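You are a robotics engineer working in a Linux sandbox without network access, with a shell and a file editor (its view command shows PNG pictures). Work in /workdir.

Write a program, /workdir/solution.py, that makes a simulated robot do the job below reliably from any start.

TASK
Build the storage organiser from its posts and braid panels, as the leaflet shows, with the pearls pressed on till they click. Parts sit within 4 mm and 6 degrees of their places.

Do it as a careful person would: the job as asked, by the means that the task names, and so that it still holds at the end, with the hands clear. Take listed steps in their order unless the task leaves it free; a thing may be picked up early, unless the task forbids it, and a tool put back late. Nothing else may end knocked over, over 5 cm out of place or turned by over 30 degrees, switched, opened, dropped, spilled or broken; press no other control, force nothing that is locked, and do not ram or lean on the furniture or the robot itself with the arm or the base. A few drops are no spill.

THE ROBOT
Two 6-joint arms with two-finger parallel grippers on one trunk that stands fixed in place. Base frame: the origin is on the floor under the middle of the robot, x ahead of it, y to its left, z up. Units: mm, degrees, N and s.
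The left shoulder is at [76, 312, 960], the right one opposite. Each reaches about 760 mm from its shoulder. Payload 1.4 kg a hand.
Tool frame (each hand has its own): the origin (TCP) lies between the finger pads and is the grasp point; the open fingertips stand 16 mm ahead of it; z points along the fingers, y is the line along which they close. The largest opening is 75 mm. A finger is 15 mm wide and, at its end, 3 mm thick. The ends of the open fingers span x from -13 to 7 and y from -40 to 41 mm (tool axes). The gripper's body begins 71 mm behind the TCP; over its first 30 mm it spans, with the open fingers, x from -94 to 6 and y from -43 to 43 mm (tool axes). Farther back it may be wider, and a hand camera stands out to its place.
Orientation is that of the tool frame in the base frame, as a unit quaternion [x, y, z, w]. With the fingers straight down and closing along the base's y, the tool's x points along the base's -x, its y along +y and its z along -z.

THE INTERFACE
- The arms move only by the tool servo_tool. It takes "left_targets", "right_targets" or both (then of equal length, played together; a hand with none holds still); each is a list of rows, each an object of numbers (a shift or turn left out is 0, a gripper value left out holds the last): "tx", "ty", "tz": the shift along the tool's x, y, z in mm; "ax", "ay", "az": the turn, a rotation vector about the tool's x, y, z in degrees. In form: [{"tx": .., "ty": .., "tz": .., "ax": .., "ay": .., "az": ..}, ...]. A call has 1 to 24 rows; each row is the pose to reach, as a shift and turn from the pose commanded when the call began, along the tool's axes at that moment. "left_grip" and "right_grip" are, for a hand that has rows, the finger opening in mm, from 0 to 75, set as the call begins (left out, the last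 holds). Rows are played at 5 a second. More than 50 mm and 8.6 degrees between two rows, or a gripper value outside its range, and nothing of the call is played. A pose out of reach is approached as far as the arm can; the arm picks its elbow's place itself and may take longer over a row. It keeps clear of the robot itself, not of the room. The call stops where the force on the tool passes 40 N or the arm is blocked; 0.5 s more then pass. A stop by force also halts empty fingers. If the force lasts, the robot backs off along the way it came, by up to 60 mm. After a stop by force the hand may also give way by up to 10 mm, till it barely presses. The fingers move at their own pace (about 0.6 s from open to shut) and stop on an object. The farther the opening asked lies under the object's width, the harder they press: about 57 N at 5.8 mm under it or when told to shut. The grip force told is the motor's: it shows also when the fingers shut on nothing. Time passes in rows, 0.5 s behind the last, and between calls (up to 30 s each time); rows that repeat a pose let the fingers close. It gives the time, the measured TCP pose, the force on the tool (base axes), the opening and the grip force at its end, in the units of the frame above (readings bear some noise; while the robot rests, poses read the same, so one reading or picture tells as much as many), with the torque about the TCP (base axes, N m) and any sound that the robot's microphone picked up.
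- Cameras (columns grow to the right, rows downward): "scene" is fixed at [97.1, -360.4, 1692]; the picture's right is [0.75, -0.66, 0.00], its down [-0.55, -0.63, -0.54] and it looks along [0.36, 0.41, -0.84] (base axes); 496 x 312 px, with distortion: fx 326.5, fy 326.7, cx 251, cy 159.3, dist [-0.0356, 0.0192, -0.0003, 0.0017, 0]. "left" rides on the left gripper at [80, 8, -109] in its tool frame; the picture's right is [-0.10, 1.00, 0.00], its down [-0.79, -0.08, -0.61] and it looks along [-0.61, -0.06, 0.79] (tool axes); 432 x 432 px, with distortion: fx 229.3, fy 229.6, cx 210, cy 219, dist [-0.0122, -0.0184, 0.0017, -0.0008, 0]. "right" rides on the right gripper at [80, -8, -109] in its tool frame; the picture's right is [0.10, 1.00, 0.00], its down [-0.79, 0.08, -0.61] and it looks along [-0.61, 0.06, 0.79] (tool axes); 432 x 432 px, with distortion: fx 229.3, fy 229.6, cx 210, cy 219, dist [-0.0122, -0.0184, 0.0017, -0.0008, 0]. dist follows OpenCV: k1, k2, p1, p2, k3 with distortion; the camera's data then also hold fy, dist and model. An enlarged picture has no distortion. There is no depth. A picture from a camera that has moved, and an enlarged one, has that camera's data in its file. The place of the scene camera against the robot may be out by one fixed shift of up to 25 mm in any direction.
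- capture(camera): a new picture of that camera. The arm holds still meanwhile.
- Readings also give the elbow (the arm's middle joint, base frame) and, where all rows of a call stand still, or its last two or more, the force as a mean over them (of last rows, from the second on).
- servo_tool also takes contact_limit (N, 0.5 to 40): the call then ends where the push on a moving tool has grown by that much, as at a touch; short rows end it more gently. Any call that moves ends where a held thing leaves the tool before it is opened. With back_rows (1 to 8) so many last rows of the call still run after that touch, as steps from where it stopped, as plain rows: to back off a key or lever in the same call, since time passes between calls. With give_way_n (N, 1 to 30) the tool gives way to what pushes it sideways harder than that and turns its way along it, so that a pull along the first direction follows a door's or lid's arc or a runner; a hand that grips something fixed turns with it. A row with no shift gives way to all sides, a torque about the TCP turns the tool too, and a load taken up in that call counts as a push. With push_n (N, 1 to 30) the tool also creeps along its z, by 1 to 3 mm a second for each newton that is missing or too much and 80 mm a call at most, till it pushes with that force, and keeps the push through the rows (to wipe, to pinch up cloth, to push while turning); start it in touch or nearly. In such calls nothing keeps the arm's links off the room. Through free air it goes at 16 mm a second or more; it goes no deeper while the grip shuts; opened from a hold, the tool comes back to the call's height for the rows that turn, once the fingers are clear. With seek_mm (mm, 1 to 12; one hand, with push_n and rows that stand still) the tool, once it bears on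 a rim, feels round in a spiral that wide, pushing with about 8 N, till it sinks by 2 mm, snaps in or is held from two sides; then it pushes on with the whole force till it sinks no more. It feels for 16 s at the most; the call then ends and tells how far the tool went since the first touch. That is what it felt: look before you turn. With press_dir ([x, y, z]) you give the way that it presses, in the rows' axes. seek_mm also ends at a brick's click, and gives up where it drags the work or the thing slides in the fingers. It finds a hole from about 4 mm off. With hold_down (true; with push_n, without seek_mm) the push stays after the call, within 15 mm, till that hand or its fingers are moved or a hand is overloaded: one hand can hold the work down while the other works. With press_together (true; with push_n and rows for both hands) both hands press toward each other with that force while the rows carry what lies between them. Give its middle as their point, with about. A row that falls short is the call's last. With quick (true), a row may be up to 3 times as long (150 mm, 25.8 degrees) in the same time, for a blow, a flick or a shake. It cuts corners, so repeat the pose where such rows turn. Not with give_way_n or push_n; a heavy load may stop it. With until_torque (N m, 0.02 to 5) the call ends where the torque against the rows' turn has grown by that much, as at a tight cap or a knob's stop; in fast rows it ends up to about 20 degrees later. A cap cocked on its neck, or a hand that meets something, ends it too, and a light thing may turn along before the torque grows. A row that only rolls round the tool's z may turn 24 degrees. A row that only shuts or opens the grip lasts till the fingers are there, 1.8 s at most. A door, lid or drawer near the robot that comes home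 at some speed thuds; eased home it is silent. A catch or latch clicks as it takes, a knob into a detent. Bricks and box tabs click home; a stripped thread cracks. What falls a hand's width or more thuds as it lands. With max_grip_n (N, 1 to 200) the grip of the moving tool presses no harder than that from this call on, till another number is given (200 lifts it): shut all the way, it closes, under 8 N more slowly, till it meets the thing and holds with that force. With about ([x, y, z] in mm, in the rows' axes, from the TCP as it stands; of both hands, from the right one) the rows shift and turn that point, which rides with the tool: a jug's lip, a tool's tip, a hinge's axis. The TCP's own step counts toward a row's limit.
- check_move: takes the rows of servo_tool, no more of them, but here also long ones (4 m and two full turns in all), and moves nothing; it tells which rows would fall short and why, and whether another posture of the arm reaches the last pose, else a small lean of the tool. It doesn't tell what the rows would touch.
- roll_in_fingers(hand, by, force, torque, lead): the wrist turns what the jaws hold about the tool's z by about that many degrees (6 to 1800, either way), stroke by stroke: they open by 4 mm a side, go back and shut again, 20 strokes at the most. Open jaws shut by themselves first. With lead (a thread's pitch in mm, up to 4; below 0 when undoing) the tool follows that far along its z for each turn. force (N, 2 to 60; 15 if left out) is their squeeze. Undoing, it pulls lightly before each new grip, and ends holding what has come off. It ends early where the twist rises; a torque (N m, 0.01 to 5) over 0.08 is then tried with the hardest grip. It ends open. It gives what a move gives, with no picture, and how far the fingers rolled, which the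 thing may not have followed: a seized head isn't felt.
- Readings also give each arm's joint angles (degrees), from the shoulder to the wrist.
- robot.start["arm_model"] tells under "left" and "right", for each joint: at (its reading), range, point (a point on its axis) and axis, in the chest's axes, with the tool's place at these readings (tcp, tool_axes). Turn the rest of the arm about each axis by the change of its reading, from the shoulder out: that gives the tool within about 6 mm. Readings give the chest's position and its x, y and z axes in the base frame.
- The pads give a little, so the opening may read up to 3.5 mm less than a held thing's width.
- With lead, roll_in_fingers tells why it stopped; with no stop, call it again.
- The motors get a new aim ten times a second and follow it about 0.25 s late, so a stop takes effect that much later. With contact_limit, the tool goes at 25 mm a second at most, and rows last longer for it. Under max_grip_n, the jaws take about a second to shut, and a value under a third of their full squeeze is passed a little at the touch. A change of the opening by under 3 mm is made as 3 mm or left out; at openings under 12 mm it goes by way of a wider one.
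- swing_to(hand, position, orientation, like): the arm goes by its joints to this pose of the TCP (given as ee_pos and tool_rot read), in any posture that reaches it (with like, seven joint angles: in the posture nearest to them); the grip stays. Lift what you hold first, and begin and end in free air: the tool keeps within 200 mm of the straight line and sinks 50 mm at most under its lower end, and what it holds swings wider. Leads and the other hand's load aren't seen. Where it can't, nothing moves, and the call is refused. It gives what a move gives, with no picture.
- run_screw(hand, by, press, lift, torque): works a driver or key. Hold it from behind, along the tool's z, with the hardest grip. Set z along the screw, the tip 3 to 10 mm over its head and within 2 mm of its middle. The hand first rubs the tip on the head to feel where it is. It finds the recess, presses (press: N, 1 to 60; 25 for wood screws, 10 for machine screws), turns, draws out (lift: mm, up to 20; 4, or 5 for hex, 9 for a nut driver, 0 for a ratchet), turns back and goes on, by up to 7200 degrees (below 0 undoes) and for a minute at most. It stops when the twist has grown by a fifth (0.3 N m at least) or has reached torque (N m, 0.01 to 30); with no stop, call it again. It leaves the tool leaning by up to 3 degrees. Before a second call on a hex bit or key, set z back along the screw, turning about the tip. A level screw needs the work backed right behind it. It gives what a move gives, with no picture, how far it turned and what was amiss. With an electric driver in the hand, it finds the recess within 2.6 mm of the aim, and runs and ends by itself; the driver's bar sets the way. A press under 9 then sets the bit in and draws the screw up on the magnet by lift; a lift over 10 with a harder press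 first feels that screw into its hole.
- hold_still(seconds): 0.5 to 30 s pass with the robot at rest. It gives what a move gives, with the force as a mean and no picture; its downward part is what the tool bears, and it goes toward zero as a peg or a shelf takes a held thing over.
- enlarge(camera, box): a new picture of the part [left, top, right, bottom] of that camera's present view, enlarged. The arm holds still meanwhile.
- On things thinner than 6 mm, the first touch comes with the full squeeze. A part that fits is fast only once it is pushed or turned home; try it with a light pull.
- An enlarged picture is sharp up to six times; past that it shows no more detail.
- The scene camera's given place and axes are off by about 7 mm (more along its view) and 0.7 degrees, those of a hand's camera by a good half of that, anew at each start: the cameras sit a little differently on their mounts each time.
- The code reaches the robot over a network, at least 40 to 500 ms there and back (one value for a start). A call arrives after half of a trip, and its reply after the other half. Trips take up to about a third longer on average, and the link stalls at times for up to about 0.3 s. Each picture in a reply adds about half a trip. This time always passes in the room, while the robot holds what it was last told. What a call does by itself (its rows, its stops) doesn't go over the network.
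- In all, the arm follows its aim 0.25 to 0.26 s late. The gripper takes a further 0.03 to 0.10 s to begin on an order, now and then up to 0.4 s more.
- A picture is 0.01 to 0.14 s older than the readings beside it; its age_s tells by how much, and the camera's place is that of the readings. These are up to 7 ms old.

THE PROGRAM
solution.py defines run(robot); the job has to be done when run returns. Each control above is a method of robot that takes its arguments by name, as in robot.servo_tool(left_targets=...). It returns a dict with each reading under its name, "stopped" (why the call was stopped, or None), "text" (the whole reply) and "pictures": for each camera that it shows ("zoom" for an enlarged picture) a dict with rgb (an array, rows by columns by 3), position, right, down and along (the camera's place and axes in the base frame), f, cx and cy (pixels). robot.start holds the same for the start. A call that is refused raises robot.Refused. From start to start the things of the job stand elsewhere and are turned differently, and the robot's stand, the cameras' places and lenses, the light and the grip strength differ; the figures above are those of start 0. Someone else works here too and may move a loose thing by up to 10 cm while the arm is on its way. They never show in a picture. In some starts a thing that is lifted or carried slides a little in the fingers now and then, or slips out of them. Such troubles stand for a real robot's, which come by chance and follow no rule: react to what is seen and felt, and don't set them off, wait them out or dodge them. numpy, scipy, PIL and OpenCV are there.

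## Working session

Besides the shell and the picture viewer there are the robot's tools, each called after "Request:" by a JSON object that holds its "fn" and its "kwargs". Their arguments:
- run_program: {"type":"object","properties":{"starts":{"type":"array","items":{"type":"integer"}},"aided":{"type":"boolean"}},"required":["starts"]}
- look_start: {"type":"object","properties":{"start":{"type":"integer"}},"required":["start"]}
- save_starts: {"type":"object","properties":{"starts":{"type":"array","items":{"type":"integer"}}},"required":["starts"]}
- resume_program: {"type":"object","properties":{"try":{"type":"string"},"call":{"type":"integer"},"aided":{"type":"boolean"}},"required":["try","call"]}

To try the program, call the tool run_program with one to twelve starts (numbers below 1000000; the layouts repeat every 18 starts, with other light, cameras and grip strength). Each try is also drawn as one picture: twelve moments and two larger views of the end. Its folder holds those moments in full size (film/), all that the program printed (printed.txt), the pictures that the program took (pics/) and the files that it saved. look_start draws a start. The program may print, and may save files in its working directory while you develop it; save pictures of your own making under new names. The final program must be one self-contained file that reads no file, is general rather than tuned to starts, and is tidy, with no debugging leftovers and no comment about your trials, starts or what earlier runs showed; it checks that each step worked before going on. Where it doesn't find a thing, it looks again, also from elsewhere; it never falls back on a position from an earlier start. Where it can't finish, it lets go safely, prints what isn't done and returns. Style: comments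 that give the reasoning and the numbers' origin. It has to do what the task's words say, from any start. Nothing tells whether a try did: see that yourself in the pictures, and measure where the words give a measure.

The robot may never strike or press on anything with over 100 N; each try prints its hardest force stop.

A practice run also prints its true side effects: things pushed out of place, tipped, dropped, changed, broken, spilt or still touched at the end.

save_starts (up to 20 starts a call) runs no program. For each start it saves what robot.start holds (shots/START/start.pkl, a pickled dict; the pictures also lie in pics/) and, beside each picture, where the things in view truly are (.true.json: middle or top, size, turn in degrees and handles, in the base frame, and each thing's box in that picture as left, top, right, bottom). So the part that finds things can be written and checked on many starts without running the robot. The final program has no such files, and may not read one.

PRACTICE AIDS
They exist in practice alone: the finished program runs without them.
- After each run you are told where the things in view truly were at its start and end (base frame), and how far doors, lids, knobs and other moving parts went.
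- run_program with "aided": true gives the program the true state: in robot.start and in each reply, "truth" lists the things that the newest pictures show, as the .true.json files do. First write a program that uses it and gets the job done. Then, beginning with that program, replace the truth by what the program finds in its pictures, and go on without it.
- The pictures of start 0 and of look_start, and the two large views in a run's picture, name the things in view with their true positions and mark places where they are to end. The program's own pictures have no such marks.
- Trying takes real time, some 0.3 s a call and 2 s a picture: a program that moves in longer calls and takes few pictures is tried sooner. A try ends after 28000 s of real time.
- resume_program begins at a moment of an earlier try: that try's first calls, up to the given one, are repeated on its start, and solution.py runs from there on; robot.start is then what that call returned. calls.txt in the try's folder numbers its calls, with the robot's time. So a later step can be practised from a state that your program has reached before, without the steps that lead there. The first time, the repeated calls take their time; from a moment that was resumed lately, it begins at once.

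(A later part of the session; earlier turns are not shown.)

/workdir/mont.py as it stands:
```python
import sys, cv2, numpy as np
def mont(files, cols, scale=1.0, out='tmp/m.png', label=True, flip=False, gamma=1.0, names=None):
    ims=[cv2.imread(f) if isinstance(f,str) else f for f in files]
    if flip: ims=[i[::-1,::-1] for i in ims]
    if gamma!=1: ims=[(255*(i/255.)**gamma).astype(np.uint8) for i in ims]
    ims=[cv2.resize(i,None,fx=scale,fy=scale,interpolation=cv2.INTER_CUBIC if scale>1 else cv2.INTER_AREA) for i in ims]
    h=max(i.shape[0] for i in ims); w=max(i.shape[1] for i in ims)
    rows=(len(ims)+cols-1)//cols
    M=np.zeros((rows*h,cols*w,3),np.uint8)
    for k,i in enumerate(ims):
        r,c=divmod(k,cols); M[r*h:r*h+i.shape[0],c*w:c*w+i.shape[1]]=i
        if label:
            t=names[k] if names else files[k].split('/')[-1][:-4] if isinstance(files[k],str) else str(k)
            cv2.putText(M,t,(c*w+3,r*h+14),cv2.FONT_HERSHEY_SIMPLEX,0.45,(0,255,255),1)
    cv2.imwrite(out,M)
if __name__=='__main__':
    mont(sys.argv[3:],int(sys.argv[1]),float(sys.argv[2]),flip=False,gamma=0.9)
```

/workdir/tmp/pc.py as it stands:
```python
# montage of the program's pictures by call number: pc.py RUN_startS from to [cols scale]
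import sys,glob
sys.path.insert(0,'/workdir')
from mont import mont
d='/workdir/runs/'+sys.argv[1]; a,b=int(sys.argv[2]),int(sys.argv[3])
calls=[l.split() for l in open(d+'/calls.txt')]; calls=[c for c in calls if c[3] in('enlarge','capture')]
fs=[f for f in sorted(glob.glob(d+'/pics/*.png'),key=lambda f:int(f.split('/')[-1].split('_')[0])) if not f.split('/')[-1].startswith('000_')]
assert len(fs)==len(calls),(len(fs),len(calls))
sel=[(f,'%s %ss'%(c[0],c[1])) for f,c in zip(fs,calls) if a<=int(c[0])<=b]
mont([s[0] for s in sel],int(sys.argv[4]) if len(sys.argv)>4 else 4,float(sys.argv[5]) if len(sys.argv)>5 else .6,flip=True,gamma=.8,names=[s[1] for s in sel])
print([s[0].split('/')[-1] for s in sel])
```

View /workdir/tmp/m99.png

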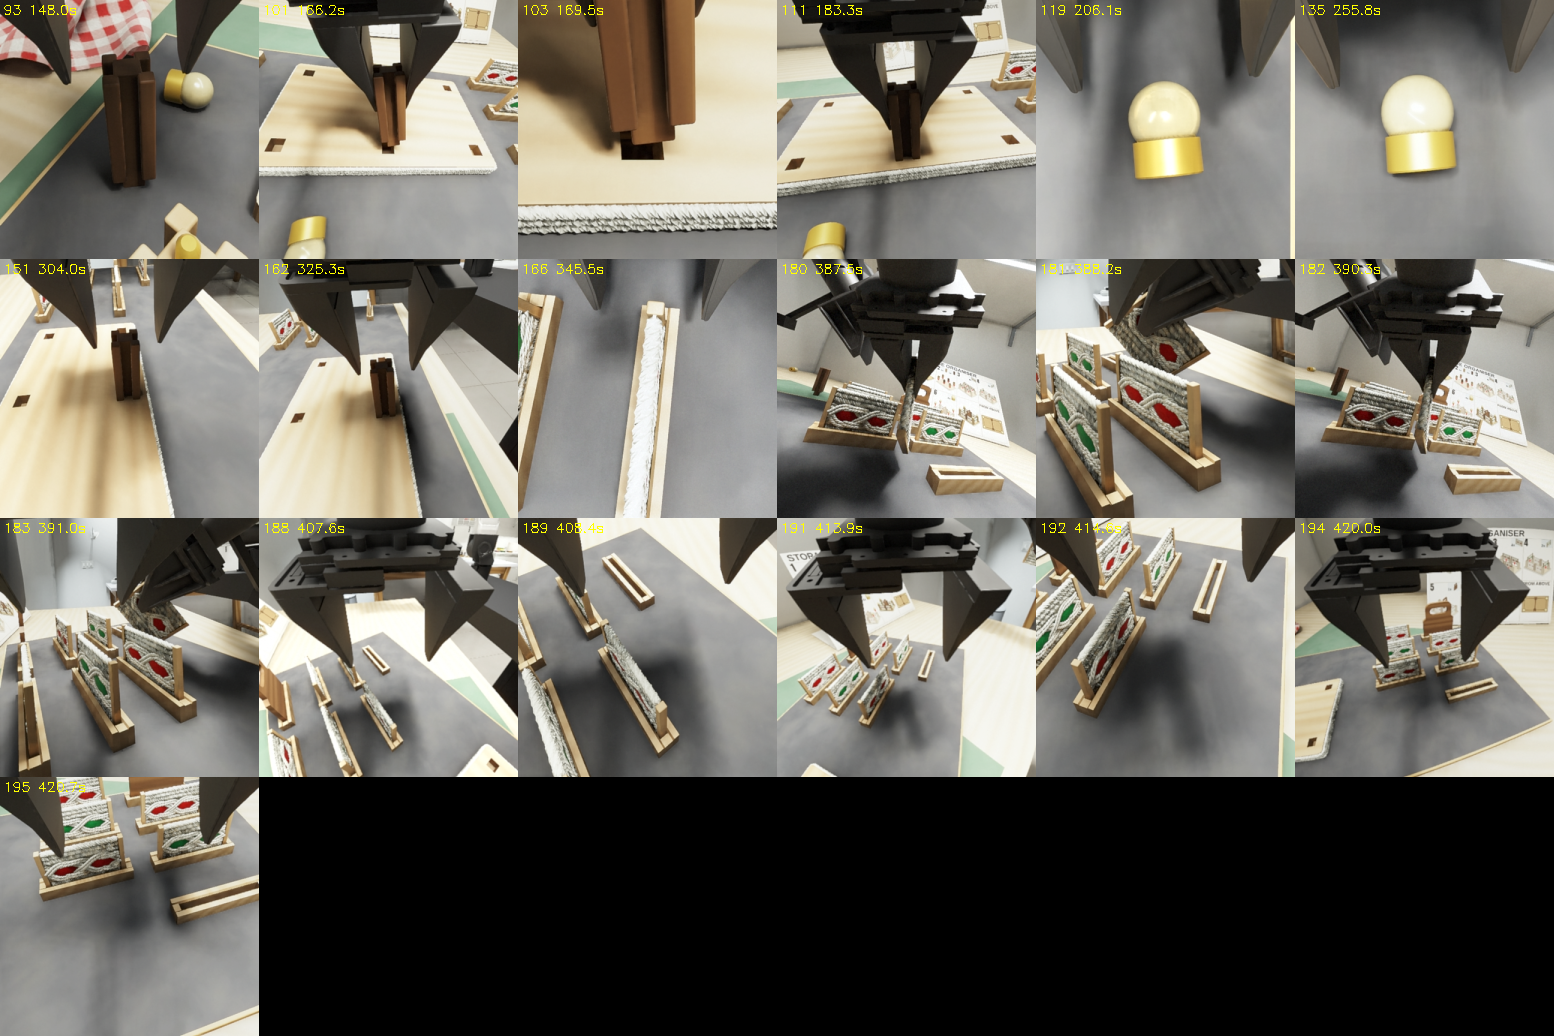

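```bash
cd /workdir; sed -n '/    def step(self)/,$p' solution.py; sed -n '/    def slide_base/,/    def ways/p' solution.py | head -80; cat tmp/rp.py
```

```text
    def step(self):
        places = self.open_places()
        if any(arm.held for arm in self.arms):
            arm, grasp, finish = self.carrying
            self.aim = arm, grasp.goal_tool
            finish(arm, *grasp.goal)
        elif self.missing():
            self.search_table()
        elif move := self.securing_move(places):
            self.begin(move)
        elif self.slide_to is not None:
            anchor = min(self.steps[0], key=lambda place: np.hypot(*place.frame[:2, 3]) + place.frame[0, 3] / 9)
            way = Obstacles(self.way())
            blocking = [part for part in self.loose if part.shape not in FLAT
                        and way.distances(apply(part.pose, part.shape.skin())).min() < 14]
            if not anchor.part:
                parts = [part for part in self.loose if part.kind == anchor.kind]
                self.begin(self.choose([part for part in parts if part in blocking]
                                       or [part for part in parts if is_upright(part)] or parts, [anchor]))
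            elif blocking:
                self.begin(self.choose(blocking, places))
            else:
                self.slide_base(anchor.part)
        else:
            kinds = {place.kind for place in places}
            self.begin(self.choose([part for part in self.loose if part.kind in kinds], places))

    def rethink(self):
        """Chooses anew where the part in hand goes: the base may have moved, or that way have failed."""
        arm, grasp, _ = self.carrying
        grasp.held, best = arm.grasp, np.inf
        for goals, finish, extra in self.ways(arm, arm.held, self.open_places()):
            cost = extra + choose_goal(arm, grasp, goals, Obstacles(self.bodies()), best - extra)
            if cost < best:
                best, self.carrying = cost, (arm, grasp, finish)
        if best == np.inf or arm.held.moves > MOST_MOVES:
            self.abandon(arm)
            raise Trouble("the part has to be taken anew")

    def recover(self):
        """After a mishap the place is looked over anew. A part that is still in the fingers is tried again."""
        reply = self.robot.hold_still(seconds=1)
        for arm in self.arms:
            arm.note(reply)
        for arm in self.arms:
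            if arm.held and arm.width < 2:
                arm.held, self.aim, self.doubt = None, None, apply(arm.pose @ arm.grasp, arm.held.shape.centre)
        if self.aim:
            arm, tool = self.aim
            arm.failed_at.append(tool)
            self.aim, self.doubt = None, tool[:3, 3]
        if self.doubt is not None:
            self.look_round(self.doubt)
            self.doubt = None
        if any(arm.held for arm in self.arms):
            self.rethink()

    def review(self):
        """Looks at the finished organiser from both sides; returns the parts that it cannot confirm."""
        pictures, middle = [], apply(self.base.pose, 40 * EZ)
        for arm in self.arms:
            for eye in ((-170, 90, 230), (40, 260, 210)):
                self.go(arm, aimed(arm, middle + np.array(eye) * (1, arm.side, 1), middle), 75)
                pictures.append(arm.look(middle, 300))
            self.park(arm)
        self.find_base(pictures)
        doubtful = []
        for place in self.places:
            part, before = place.part, place.part.pose
            fit = Fit(pictures, self.bodies(part)).tie(part, [1, 1, 2, 1, 1, 2]).solve((3, 2, 1.2))
            if fit.support[part][0] < 0.35 or np.linalg.norm(part.pose[:3, 3] - before[:3, 3]) > 4:
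                doubtful.append(part.kind)
        return doubtful

    def build(self):
        troubled = False
        while True:
            try:
                if troubled:
                    self.recover()
                troubled = False
                if not self.board:
                    self.survey()
                elif self.open_places():
                    self.step()
                else:
                    return self.review()
            except (Trouble, self.robot.Refused) as trouble:
                self.setbacks, troubled = self.setbacks + 1, True
                if self.setbacks > MOST_SETBACKS:
                    raise Stuck(str(trouble))

    def withdraw(self):
        """Puts back what a hand still holds, and takes both hands out of the way."""
        for arm in self.arms:
            try:
                if arm.held:
                    self.abandon(arm)
                self.park(arm)
            except (Trouble, self.robot.Refused) as trouble:
                print("the %s hand could not withdraw: %s" % (arm.name, trouble))


def run(robot):
    job, doubtful = Job(robot), []
    try:
        doubtful = job.build()
    except Stuck as reason:
        print("stopped:", reason)
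    if job.board:
        job.withdraw()
    undone = [place.kind for place in job.places if not place.part]
    print("not in place: " + ", ".join(undone) if undone else "all parts are fitted")
    if doubtful:
        print("the last look could not confirm: " + ", ".join(doubtful))
    def slide_base(self, post):
        """Takes hold of a post that stands in the base, and draws the base along by it."""
        shift = self.slide_to[:3, 3] - self.base.pose[:3, 3]

        def goals(grasp):
            yield (), [shifted(grasp.tool, shift)], 10 * grasp.skew
        plans = [(arm, plan(arm, post, goals, Obstacles(self.bodies(post)))) for arm in self.arms]
        arm, grasp = min(plans, key=lambda entry: entry[1].cost + 10 * (entry[0] is self.right) if entry[1] else np.inf)
        if grasp:
            self.aim = arm, grasp.tool
            self.go(arm, short_of(grasp.tool), grasp.opening)
            self.inspect(arm, post.pose[:3, 3], 220, 8)
            arm.line(post.pose @ inv(grasp.held), 10, rest=2)
            arm.fingers(0, max_grip_n=200)
            self.drag(arm, post.pose[:3, 3], shifted(self.base.pose, shift))
            arm.fingers(grasp.opening)
            arm.line(backed(arm.pose, APPROACH), 12)
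            self.slide_to, self.aim = None, (arm, arm.pose)
            self.inspect(arm, post.pose[:3, 3], 260, 20)
        self.slide_to = None

    # ---- what to do next

    def ways(self, arm, part, places):
import sys,time; sys.path.insert(0,'/workdir')
from lib import *
import lib
def replayed(run):
    PIC=pics(run); Q=sorted(PIC); calls=[l.split()[3] for l in open('runs/%s/calls.txt'%run)]; at=[0]
    def look(self,*a,**k):
        c=Q.pop(0); at[0]=c; p=load(PIC[c],self.side,self.calibration,75); p.call=c; return p
    def swing(self,j): at[0]+=1
    def view_from(self,arm,tool):
        at[0]+=1
        if calls[at[0]]!='hold_still': return None
        return arm.look()
    Arm.look=look; Arm.swing=swing; Job.view_from=view_from; Job.go=lambda *a,**k: None
    return Job(FakeRobot(0)),Q
if __name__=='__main__':
    job,Q=replayed(sys.argv[1]); find=Job.find; n=[0]
    def f(self,pictures,area):
        if self.missing() and n[0]==0: self.pics0=pictures; self.area0=area
        n[0]+=1; DEBUG2.clear(); r=find(self,pictures,area)
        print('find',[p.call for p in pictures][::7],[(p.kind[:5],apply(p.pose,p.shape.centre).round().astype(int).tolist(),int(lean_of(p.pose))) for p in r if p.shape not in FLAT],self.missing(),flush=True)
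        if n[0]>1:
            for d in DEBUG2[:4]: print('     ',d[2].round(),d[4][:2])
        return r
    Job.find=f
    job.survey(); print('board',job.board.pose[:3,3],yaw_of(job.board.pose))
    dump(job,sys.argv[1]+'/replay.pkl')
```

```bash
cd /workdir; python3 tmp/pc.py 046_start102 312 380 7 0.5; cp tmp/m.png tmp/m102.png
```

```text
['353_zoom.png', '361_zoom.png', '378_zoom.png', '379_zoom.png', '385_left.png', '386_zoom.png', '388_left.png', '389_zoom.png', '391_left.png', '392_zoom.png', '394_left.png', '395_zoom.png', '398_left.png', '399_zoom.png', '401_left.png', '402_zoom.png', '404_left.png', '405_zoom.png', '407_left.png', '408_zoom.png', '410_left.png', '411_zoom.png', '413_left.png', '414_zoom.png', '416_left.png', '417_zoom.png', '419_left.png', '420_zoom.png', '424_left.png', '425_zoom.png']
```

View /workdir/tmp/m102.png

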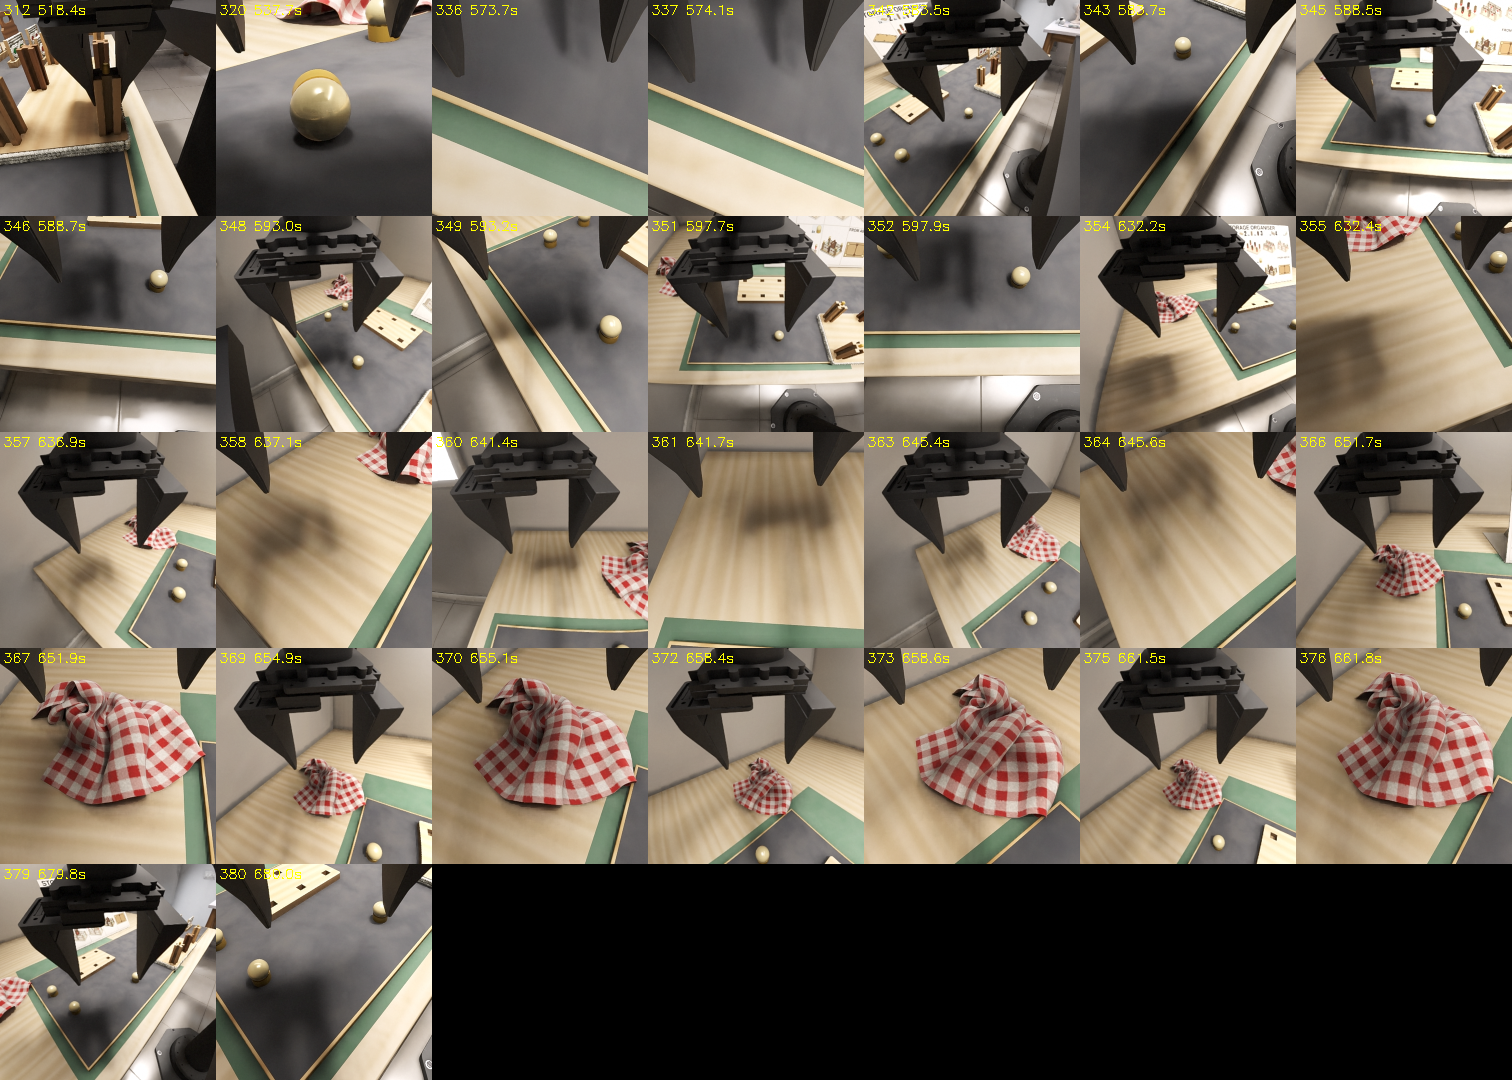

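```bash
cd /workdir; (python3 tmp/rp.py 046_start99 > tmp/o99.txt 2>&1 & python3 tmp/rp.py 046_start102 > tmp/o102.txt 2>&1; wait); cut -c1-700 tmp/o99.txt tmp/o102.txt; grep -n "self.steps\b.*=\|place.part.*=[^=]\|\.part = " solution.py; sed -n '/    def securing_move/,/    def step/p' solution.py;  sed -n '/    def drag/,/    def slide_base/p' solution.py
```

```text
find [5, 28, 58, 87, 39, 74] [('light', [611, 248, 780], 0), ('light', [410, 149, 791], 0), ('pearl', [503, 334, 760], 87), ('light', [278, 204, 792], 0), ('pearl', [284, 315, 760], 88), ('light', [373, 290, 792], 0), ('pearl', [337, 6, 758], 88), ('dark ', [434, 340, 788], 0), ('pearl', [298, 74, 759], 87), ('dark ', [332, -400, 753], 90)] []
board [409.34 -51.62 749.  ] -1.0947678650517694
find [5, 28, 58, 87, 39, 74] [('pearl', [376, 159, 761], 87), ('pearl', [310, 324, 759], 88), ('pearl', [377, 372, 759], 88), ('light', [670, 356, 781], 0), ('pearl', [333, 181, 759], 88), ('light', [430, 431, 791], 0), ('light', [454, 244, 791], 0), ('light', [442, 349, 792], 0), ('dark ', [323, 127, 787], 0), ('dark ', [589, 451, 787], 0)] []
board [457.86  50.87 749.  ] -0.009325587772194338
1692:        self.kind, self.frame, self.period, self.part = kind, flat(x, y, z, yaw), period, None
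1736:        self.steps = leaflet()
2010:                fit.tie(place.part, [0.4, 0.4, 0.2, 1, 1, 3], place.frame @ flat(0, 0, 0, 90 * quarters), to=self.base)
2066:                place.part.pose = self.base.pose @ place.frame
2195:        part.pose, place.part = self.base.pose @ place.frame @ flat(0, 0, 0, yaw), part
2577:            anchor = min(self.steps[0], key=lambda place: np.hypot(*place.frame[:2, 3]) + place.frame[0, 3] / 9)
    def securing_move(self, places):
        """A jolt sets a lying pearl rolling, so it is stood up early: at once near the board's rim, else after the posts."""
        def at_rim(part):
            middle = apply(inv(self.board.pose) @ part.pose, PEARL.centre)
            return -5 < min(BOARD.half[:2] - middle[:2] * (-1, 1)) < 45

        early = places[0] in self.steps[0]
        pearls = [part for part in self.loose if part.shape is PEARL and not is_upright(part) and part.moves < 3
                  and (not early or at_rim(part))]
        move = self.choose(pearls, [])
        return move if move[0] < (50 if early else 120) else None

    def step(self):
    def drag(self, arm, hole, goal):
        """Slides the base to goal by the gripped post, which stands in a hole."""
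        start, grip = self.base.pose, inv(self.base.pose) @ arm.pose
        shift = goal[:3, 3] - start[:3, 3]
        # The base slides at about 5 N, which the soft joints must be led by.
        lead = arm.bias(hole, 3 * unit(shift) - 1.5 * EZ)
        path = arm.straight(arm.pose, goal @ grip, 5)
        for first in range(0, len(path), 4):
            leg = path[first:first + 4]
            arm.play([joints + lead for joints in leg] + [leg[-1] + lead])
            lead = np.clip(lead + 0.5 * (leg[-1] - arm.joints), -12, 12)
        arm.play([arm.joints + share * (arm.command - arm.joints) for share in (0.6, 0.3, 0, 0)])
        moved = arm.pose @ inv(grip)
        self.move_base(on_board(moved))

    # ---- posts

    def post_goals(self, places):
        def goals(grasp):
            # Pressing down shoves the foot away from under the wrist, so that side's corner goes first.
            wrist = apply(inv(grasp.held), WRIST)[:2]
            for place, yaw, signs in itertools.product(places, range(0, 360, 90), CORNERS):
                if (wrist * signs).max() < 25:
                    hole = self.base.pose @ place.frame @ flat(0, 0, 0, yaw)
                    poses = [leaned(hole, signs, POST_AIM, 0, POST_LEAN), hole, shifted(hole, 35 * EZ)]
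                    yield (place, yaw, signs), [p @ inv(grasp.held) for p in poses], 2 * places.index(place)
        return goals

    def insert_post(self, arm, place, yaw, signs):
        """Neither tenon nor hole is chamfered, and the play is 1 mm, so the post goes in corner first."""
        corner = np.r_[TENON * np.array(signs), -TENON_LENGTH]

        def hole():
            return self.base.pose @ place.frame @ flat(0, 0, 0, yaw)

        def tool(inside, depth, lean):
            return leaned(hole(), signs, inside, depth, lean) @ inv(arm.grasp)

        def tip():
            return apply(arm.grasp, [corner])

        def where():
            return (TENON - apply(inv(hole()) @ arm.pose, tip()[0]) * (*signs, 1)) - TENON * EZ

        def depth():
            return where()[2]

        def lower(to):
            arm.play([arm.command + arm.dip(hole()[:3, 3], to - depth())] * 3)

        def wrist_push(sideways, down):
            return arm.bias(hole()[:3, 3], hole()[:3, :3] @ (*(sideways * np.array(signs)), -down)) * WRIST_ONLY

        self.go(arm, tool(POST_AIM, -16, POST_LEAN))
        steep, watched = np.hypot(*apply(inv(arm.grasp), WRIST)[:2]) > 100, False
        for attempt in range(4):
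            if (steep or attempt) and not watched:
                self.watch(arm, apply(hole(), 10 * EZ), 30)
                watched = True
            for gap, size, reach in ((7, 220, 7), (4, 70, 2))[attempt == 2:]:
                arm.poise(tool(POST_AIM, 0, POST_LEAN), tip(), gap, 2.5)
                self.inspect(arm, apply(hole(), 8 * EZ), size, reach, watched)
            if np.abs(arm.misses(tool(POST_AIM, 0, POST_LEAN), tip())[0, :2]).max() > 1:
                arm.poise(tool(POST_AIM, 0, POST_LEAN), tip(), 3, 1)
            # The corner dips in without bearing on the rim, where friction would hold it.
            lower(1.9)
            if depth() < 1.2:
                lower(1.9)
            # The soft wrist draws it into the hole's corner, and keeps it there while the post is set upright.
            push = wrist_push(1.5, 1.7)
            arm.play([np.where(WRIST_ONLY, arm.joints + share * push, arm.command) for share in (0.5, 1, 1)])
            lower(4.5)
            if depth() > 1.5:
                push = wrist_push(1, 1.7)
                arm.play([arm.joints_at(tool(0, 4.5 + 2.5 * t, POST_LEAN * (1 - t))) + push
                          for t in (0.15, 0.3, 0.45, 0.6, 0.8, 1, 1)])
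            if depth() > 3.5:
                push = wrist_push(0, 4)
                arm.play([arm.joints_at(tool(0, d, 0)) + push for d in (9, 12, 15, 15.5, 15.5)])
            if depth() > 9.5:
                return self.check_post(arm, place, yaw, watched)
            arm.line(shifted(arm.pose, (12 + depth()) * EZ), 6)
        raise Trouble("the post does not go into its hole")

    def seating(self, arm, frame, watched, reach):
        """How far the held post is seen to stand from frame on the base: three shifts and three turns."""
        self.inspect(arm, apply(self.base.pose @ frame, 30 * EZ), 200, reach, watched, needed=0)
        return np.abs(six_of(inv(self.base.pose @ frame) @ arm.held.pose))

    def check_post(self, arm, place, yaw, watched):
        """Looks at a post that has gone down, in doubt with both hands, before letting go of it.

        Only the hole lets it down to the base's level. If it is down but seems off to one side, then the base has
        shifted. It is not pulled out again, as a tenon that binds would take the base along.
        """
        frame, limits = place.frame @ flat(0, 0, 0, yaw), np.array([3.5, 3.5, 3.5, 8, 8, 8])
        arm.relax()
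        error = self.seating(arm, frame, watched, 3)
        if (error > limits).any():
            if not watched:
                with contextlib.suppress(Trouble):
                    self.watch(arm, apply(self.base.pose @ frame, 30 * EZ), 0)
                    watched = True
            error = self.seating(arm, frame, watched, 7)
        if error[2] > TENON_LENGTH / 2 or error[:2].max() > 2 * LUG or error[3:5].max() > POST_LEAN:
            arm.line(raised(arm, arm.pose, 2 * TENON_LENGTH), 3)
            raise Trouble("the %s does not sit in its place" % place.kind)
        self.fitted(arm, place, yaw)
        if (error > limits).any():
            self.aim, self.doubt = None, self.base.pose[:3, 3]
            raise Trouble("the base has shifted")

    def fitted(self, arm, place, yaw):
        """Lets go of a part that is home, and draws the hand away."""
        part = self.release(arm)
        part.pose, place.part = self.base.pose @ place.frame @ flat(0, 0, 0, yaw), part
        arm.line(backed(arm.pose, APPROACH), 12)

    # ---- panels

    def post_near(self, point):
        return min((place.part for place in self.steps[0] if place.part),
                   key=lambda post: np.linalg.norm(post.pose[:3, 3] - point))

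    def mouth(self, place):
        """Where a panel's foot meets the grooves of its two posts, which have some play."""
        frame, ends = self.base.pose @ place.frame, []
        for sign in (-1, 1):
            post = self.post_near(apply(frame, (0, sign * PITCH / 2, 0))).pose
            inward = min(np.r_[post[:3, :2].T, -post[:3, :2].T], key=lambda axis: sign * axis @ frame[:3, 1])
            ends.append(apply(post, POST_HEIGHT * EZ) + (CORE + 1) * inward)
        along = ends[1] - ends[0]
        return flat(*np.mean(ends, 0), np.degrees(np.arctan2(-along[0], along[1])))

    def wedged(self, arm, place):
        """An end that misses its groove rides on a lug, and so forces the tops of the posts apart by 10 mm or more."""
        frame, spread = self.base.pose @ place.frame, 0
        pictures = [hand.look(apply(frame, 40 * EZ), 190) for hand in (arm, self.other(arm))]
        arm.held.pose = arm.pose @ arm.grasp
        bodies = self.built() + [arm.held] + [picture.hand for picture in pictures]
        for outward in (frame[:3, 1], -frame[:3, 1]):
            post = self.post_near(frame[:3, 3] + outward * PITCH / 2)
            spread += top_shift(pictures, post, outward, [body for body in bodies if body is not post])
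        return spread > 7.5

    def panel_goals(self, places):
        def goals(grasp):
            for place, yaw in itertools.product(places, (0, 180)):
                tool = self.base.pose @ place.frame @ flat(0, 0, 0, yaw) @ inv(grasp.held)
                tools = [shifted(tool, height * EZ) for height in (0, 40, POST_HEIGHT + 22)]
                yield (place, yaw), tools, 40 * places.index(place)
        return goals

    def insert_panel(self, arm, place, yaw):
        """The grooves catch a panel from about 1.5 mm off, so it is set over them to 0.6 mm."""
        ends = np.array([(0, -PANEL_HALF, 0), (0, PANEL_HALF, 0)])

        def tool(height):
            return shifted(self.mouth(place), height * EZ) @ flat(0, 0, 0, yaw) @ inv(arm.grasp)

        def heights():
            return apply(inv(self.mouth(place)) @ arm.pose @ arm.grasp, ends)[:, 2]

        def look(reach, height=8, size=150):
            return self.inspect(arm, apply(self.mouth(place), height * EZ), size, reach, watched=True)

        # It is first looked at well over the posts, in case it has slid down in the fingers.
        self.go(arm, raised(arm, tool(22), 13))
        self.watch(arm, self.mouth(place)[:3, 3], 100)
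        if look(9, 30, 190) < 0.7:      # a good fit has 0.8; with less, the base may have been turned
            self.find_base([hand.look() for hand in self.arms])
            look(9, 30, 190)
        if min(arm.room(tool(height)) for height in (8, -POST_HEIGHT)) < -1.5:
            raise Trouble("as it sits in the fingers, the %s does not reach its place" % place.kind)
        for attempt in range(7):
            arm.poise(tool(0), apply(arm.grasp, ends), 6, 1)
            look(3)
            if np.abs(arm.misses(tool(0), apply(arm.grasp, ends))[:, :2]).max() > 0.6:
                arm.poise(tool(0), apply(arm.grasp, ends), 6, 0.6)
            arm.play([arm.command + arm.dip(self.mouth(place)[:3, 3], heights().min() + 3.5)] * 3)
            if heights().max() < -0.5:
                arm.line(tool(-8), 2, rest=1)
                look(3)
            if heights().max() < -4:
                arm.line(tool(-POST_HEIGHT - 1.5), 7, rest=2)
                if attempt > 3 or not self.wedged(arm, place):      # after four tries it is the look that is doubted
                    break
            arm.line(shifted(arm.pose, (14 - heights().min()) * EZ), 5)
        else:
            raise Trouble("the %s does not go into its grooves" % place.kind)
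        if heights().max() > 3 - POST_HEIGHT:
            look(9, -25, 190)
            arm.line(tool(-POST_HEIGHT - 3), 7, rest=2)
        if heights().max() > 8 - POST_HEIGHT:
            raise Trouble("the %s sticks in its grooves" % place.kind)
        arm.relax()
        self.fitted(arm, place, yaw)

    def passing_goals(self, giver, shape, places):
        """A flat part that is not held by its top, or is out of its place's reach, is passed to the other hand."""
        taker, obstacles, takings = self.other(giver), Obstacles(self.bodies()), []
        for (*hold, cost), tilt in itertools.product(face_holds(np.eye(4), shape, (0, 2)), range(-31, 54, 14)):
            taking = Grasp(*hold, tilt, 0, 0, cost)
            taking.opening = 36
            # From a hold that leads nowhere, such as the divider's foot, the part can still be passed back.
            cost = choose_goal(taker, taking, self.panel_goals(places), obstacles)
            taking.cost += cost if taking.goal else 100 + abs(tilt - 18) / 3
            takings.append(taking)
        takings.sort(key=lambda taking: taking.cost)

        def goals(grasp):
            found = ((meeting(giver, grasp, taker, taking, obstacles), taking) for taking in takings)
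            for tool, taking in itertools.islice((pair for pair in found if pair[0] is not None), 1 + len(giver.failed_at)):
                yield (tool, taking), [tool], taking.cost
        return goals

    def hand_over(self, giver, tool, taking):
        taker, part = self.other(giver), giver.held
        self.go(giver, tool)
        tool = giver.pose @ giver.grasp @ taking.tool
        self.go(taker, backed(tool, 80), taking.opening, make_way=False)
        taker.line(tool, 12, rest=2)
        reached = taker.pose
        taker.fingers(0, max_grip_n=200)
        if abs(taker.width - 5) > 3.5:
            taker.fingers(taking.opening)
            taker.line(backed(tool, 80), 15)
            raise Trouble("the %s hand did not get the %s" % (taker.name, part.kind))
        taker.held, taker.grasp = self.release(giver, 14), pose((inv(reached) @ tool)[:3, 3] * (1, 0, 1)) @ taking.held
        self.carrying = taker, taking, self.insert_panel
        giver.line(backed(giver.pose, 80), 15)
        part.moves += 1
        if not taking.goal:
            self.rethink()

    # ---- pearls

    def pearl_goals(self, places):
        def goals(grasp):
            # A steep hand would have to press with its soft wrist.
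            if -grasp.held[2, 2] > np.cos(np.radians(38)):
                for place, yaw in itertools.product(places, range(0, 360, 30)):
                    tool = self.base.pose @ place.frame @ flat(0, 0, 0, yaw) @ inv(grasp.held)
                    lever = tool[:2, :3] @ WRIST
                    yield (place, yaw), [tool, shifted(tool, 30 * EZ)], np.hypot(*lever) / 10 + 3 * places.index(place)
        return goals

    def press_pearl(self, arm, place, yaw):
        """The socket finds the stud from about 2.5 mm off, and clicks on under 10 to 20 N."""
        post = self.post_near(apply(self.base.pose, place.frame[:3, 3]))

        def seat(height):
            return apply(post.pose, (POST_HEIGHT + height) * EZ)

        def tool(height):
            return flat(*seat(height), yaw_of(self.base.pose) + yaw) @ inv(arm.grasp)

        def height():
            return apply(inv(post.pose) @ arm.pose, arm.grasp[:3, 3])[2] - POST_HEIGHT

        self.go(arm, tool(25))
        self.inspect(arm, seat(10), 200, 8)
        arm.heard = ""
        for attempt in range(6):
            if attempt == 1:
                self.watch(arm, seat(10), 30)
                self.inspect(arm, seat(15), 160, 8, watched=True)
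            arm.poise(tool(STUD_HEIGHT), [arm.grasp[:3, 3]], 5, 1.5)
            self.inspect(arm, seat(10), 90, 2.5, watched=attempt > 0)
            if np.abs(arm.misses(tool(STUD_HEIGHT), [arm.grasp[:3, 3]])[0, :2]).max() > 0.9:
                arm.poise(tool(STUD_HEIGHT), [arm.grasp[:3, 3]], 5, 0.9)
            arm.play([arm.command + arm.dip(seat(0), height() - 4.5)] * 3)
            arm.line(tool(0), 2, rest=1)
            for force in (9, 15, 21, 28, 36) if height() < 4 else ():
                # The wrist is led by a little less, as its friction helps it hold.
                arm.play([arm.joints_at(tool(0)) + arm.bias(seat(0), -force * EZ) * (1, 1, 1, 0.8, 0.8, 0.8)] * 4)
                if "snap" in arm.heard:
                    arm.play([arm.joints_at(tool(0))] * 3)
                    arm.relax()
                    return self.fitted(arm, place, yaw)
            arm.line(tool(22), 5)
        raise Trouble("the pearl does not click on")

    # ---- setting parts aside

    def free_spots(self, arm, part):
        """A few places on the board with room round them, at a handy distance from an arm's shoulder, and their costs."""
        spots = apply(self.board.pose, grid(135, 15, second_reach=405))
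        room = Obstacles(self.bodies(part, self.board) + self.way()).distances(spots + 5 * EZ)
        cost = (np.abs(np.hypot(*(spots[:, :2] - arm.shoulder[:2]).T) - 380) / 10
                + np.maximum(75 - room, 0) / 2 + np.maximum(320 - spots[:, 0], 0) / 4)
        cost[room < 27] = np.inf
        chosen = []
        while len(chosen) < 7 and cost.min() < np.inf:
            chosen.append((spots[cost.argmin()], cost.min()))
            cost[np.linalg.norm(spots - chosen[-1][0], axis=1) < 55] = np.inf
        return chosen

    def standing_goals(self, arm, part):
        """A pearl rights itself from a lean of 30 degrees; up to 14 are used."""
        spots = self.free_spots(arm, part)

        def goals(grasp):
            closing = grasp.held[1, :3]
            for lean in (0, 7, -7, 14, -14):
                frame = pose(COLLAR_RADIUS * np.sin(np.radians(abs(lean))) * EZ, turn(lean * closing))
                if abs(closing[2]) < 0.2 and (frame @ inv(grasp.held))[2, 2] < -0.55:
                    for (spot, cost), yaw in itertools.product(spots, range(0, 360, 30)):
                        rest = flat(*spot, yaw)
                        tool = rest @ frame @ inv(grasp.held)
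                        yield (rest @ frame, rest), [tool, backed(tool, 35)], cost + abs(lean)
        return goals

    def handy_goals(self, arm, part):
        """The part rests as it did, but nearer. If it lies, then so that a hand that leans back can take it."""
        obstacles, middle, rests = Obstacles(self.bodies(part)), apply(part.home, part.shape.centre), []
        things = Obstacles(self.bodies(part, self.board) + self.way())
        start = shifted(part.home, (np.abs(part.home[2, :3]) @ part.shape.half) * EZ - middle)
        # If it has been put in a handy spot already, then it is its place that this arm cannot reach.
        relay = part.moves and lean_of(start) < 30 and np.linalg.norm((middle - arm.shoulder)[:2]) < 460
        spots = self.free_spots(self.other(arm) if relay else arm, part)
        for (spot, cost), yaw in itertools.product(spots, range(0, 360, 20)):
            rest = flat(*spot, yaw) @ start
            body = apply(rest, part.shape.skin())
            overhangs = (np.abs(apply(inv(self.board.pose), body))[:, :2] > BOARD.half[:2]).any()
            if overhangs or things.distances(body).min() < 10:
                continue
            if lean_of(rest) > 30:
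                tool = pose(apply(rest, 0.65 * part.shape.height * EZ),
                            tool_axes(np.degrees(np.arctan2(rest[1, 2], rest[0, 2])), -35))
                tools = [backed(tool, distance) for distance in (6, APPROACH)]
                cost += reach_cost(arm, tools) + gap_cost(obstacles.hand_gap(arm, tools, 40))
            if cost < np.inf:
                rests.append((rest, cost))

        def goals(grasp):
            for rest, cost in rests:
                tool = rest @ inv(grasp.held)
                yield (rest, rest), [tool, backed(tool, 35)], cost
        return goals

    def set_down(self, arm, goal, rest):
        tool = goal @ inv(arm.grasp)
        self.go(arm, shifted(tool, 20 * EZ))
        arm.line(shifted(tool, -1.5 * EZ), 4, rest=2)
        arm.play([arm.joints] * 3)      # if it still pressed, the hand would drop onto the board as it opens
        part = self.release(arm, 24)
        part.pose = shifted(rest, (part.pose[:3, 3] - goal[:3, 3]) * (1, 1, 0))
        self.loose.append(part)
        arm.line(backed(arm.pose, APPROACH), 10)

    def abandon(self, arm):
        """Lowers the held part onto a free spot, however it hangs, and lets go; it will have to be sought anew."""
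        spot = min(self.free_spots(arm, arm.held), key=lambda entry: entry[1], default=[arm.held.home[:3, 3]])[0]
        outward = spot - arm.shoulder
        tool = pose(spot, tool_axes(np.degrees(np.arctan2(outward[1], outward[0])), 18))
        lowest = apply(tool, np.r_[hand_points(arm.width), apply(arm.grasp, arm.held.shape.skin())])[:, 2].min()
        rest = shifted(tool, (BOARD_Z + 1 - lowest) * EZ) @ arm.grasp
        self.set_down(arm, rest, rest)
        self.loose.pop()
        self.doubt = spot

    # ---- bringing the base within reach

    def work_pose(self):
        """The pose nearest to WORK_SPOT that the base can slide to, staying on the board and off the fixtures."""
        fixtures = Obstacles([body for body in self.fixtures if body is not self.board])
        rim = grid(BASE.half[0], 10, second_reach=BASE.half[1])

        def free(shift):
            end = apply(self.base.pose, rim) + shift
            # The corner posts, on which the pearls are pressed, stay over the board.
            return ((np.abs(apply(inv(self.board.pose), end)[:, :2]) < BOARD.half[:2] + 6).all()
                    and all(fixtures.distances(end - share * shift - 8 * EZ).min() > 10 for share in (0, 0.25, 0.5, 0.75)))

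        def cost(shift):
            return np.linalg.norm((self.base.pose[:2, 3] + shift[:2] - WORK_SPOT) * (1, 0.7)) + 0.2 * abs(shift[1])

        shift = next(filter(free, sorted(grid(200, 5, second_reach=35), key=cost)), np.zeros(3))
        return shifted(self.base.pose, shift) if cost(np.zeros(3)) > cost(shift) + 35 else None

    def way(self):
        """The room that the base still has to pass through."""
        if self.slide_to is None:
            return []
        shift = self.slide_to[:3, 3] - self.base.pose[:3, 3]
        return [Body(BASE, shifted(self.base.pose, share * shift)) for share in (0, 0.5, 1)]

    def slide_base(self, post):
```

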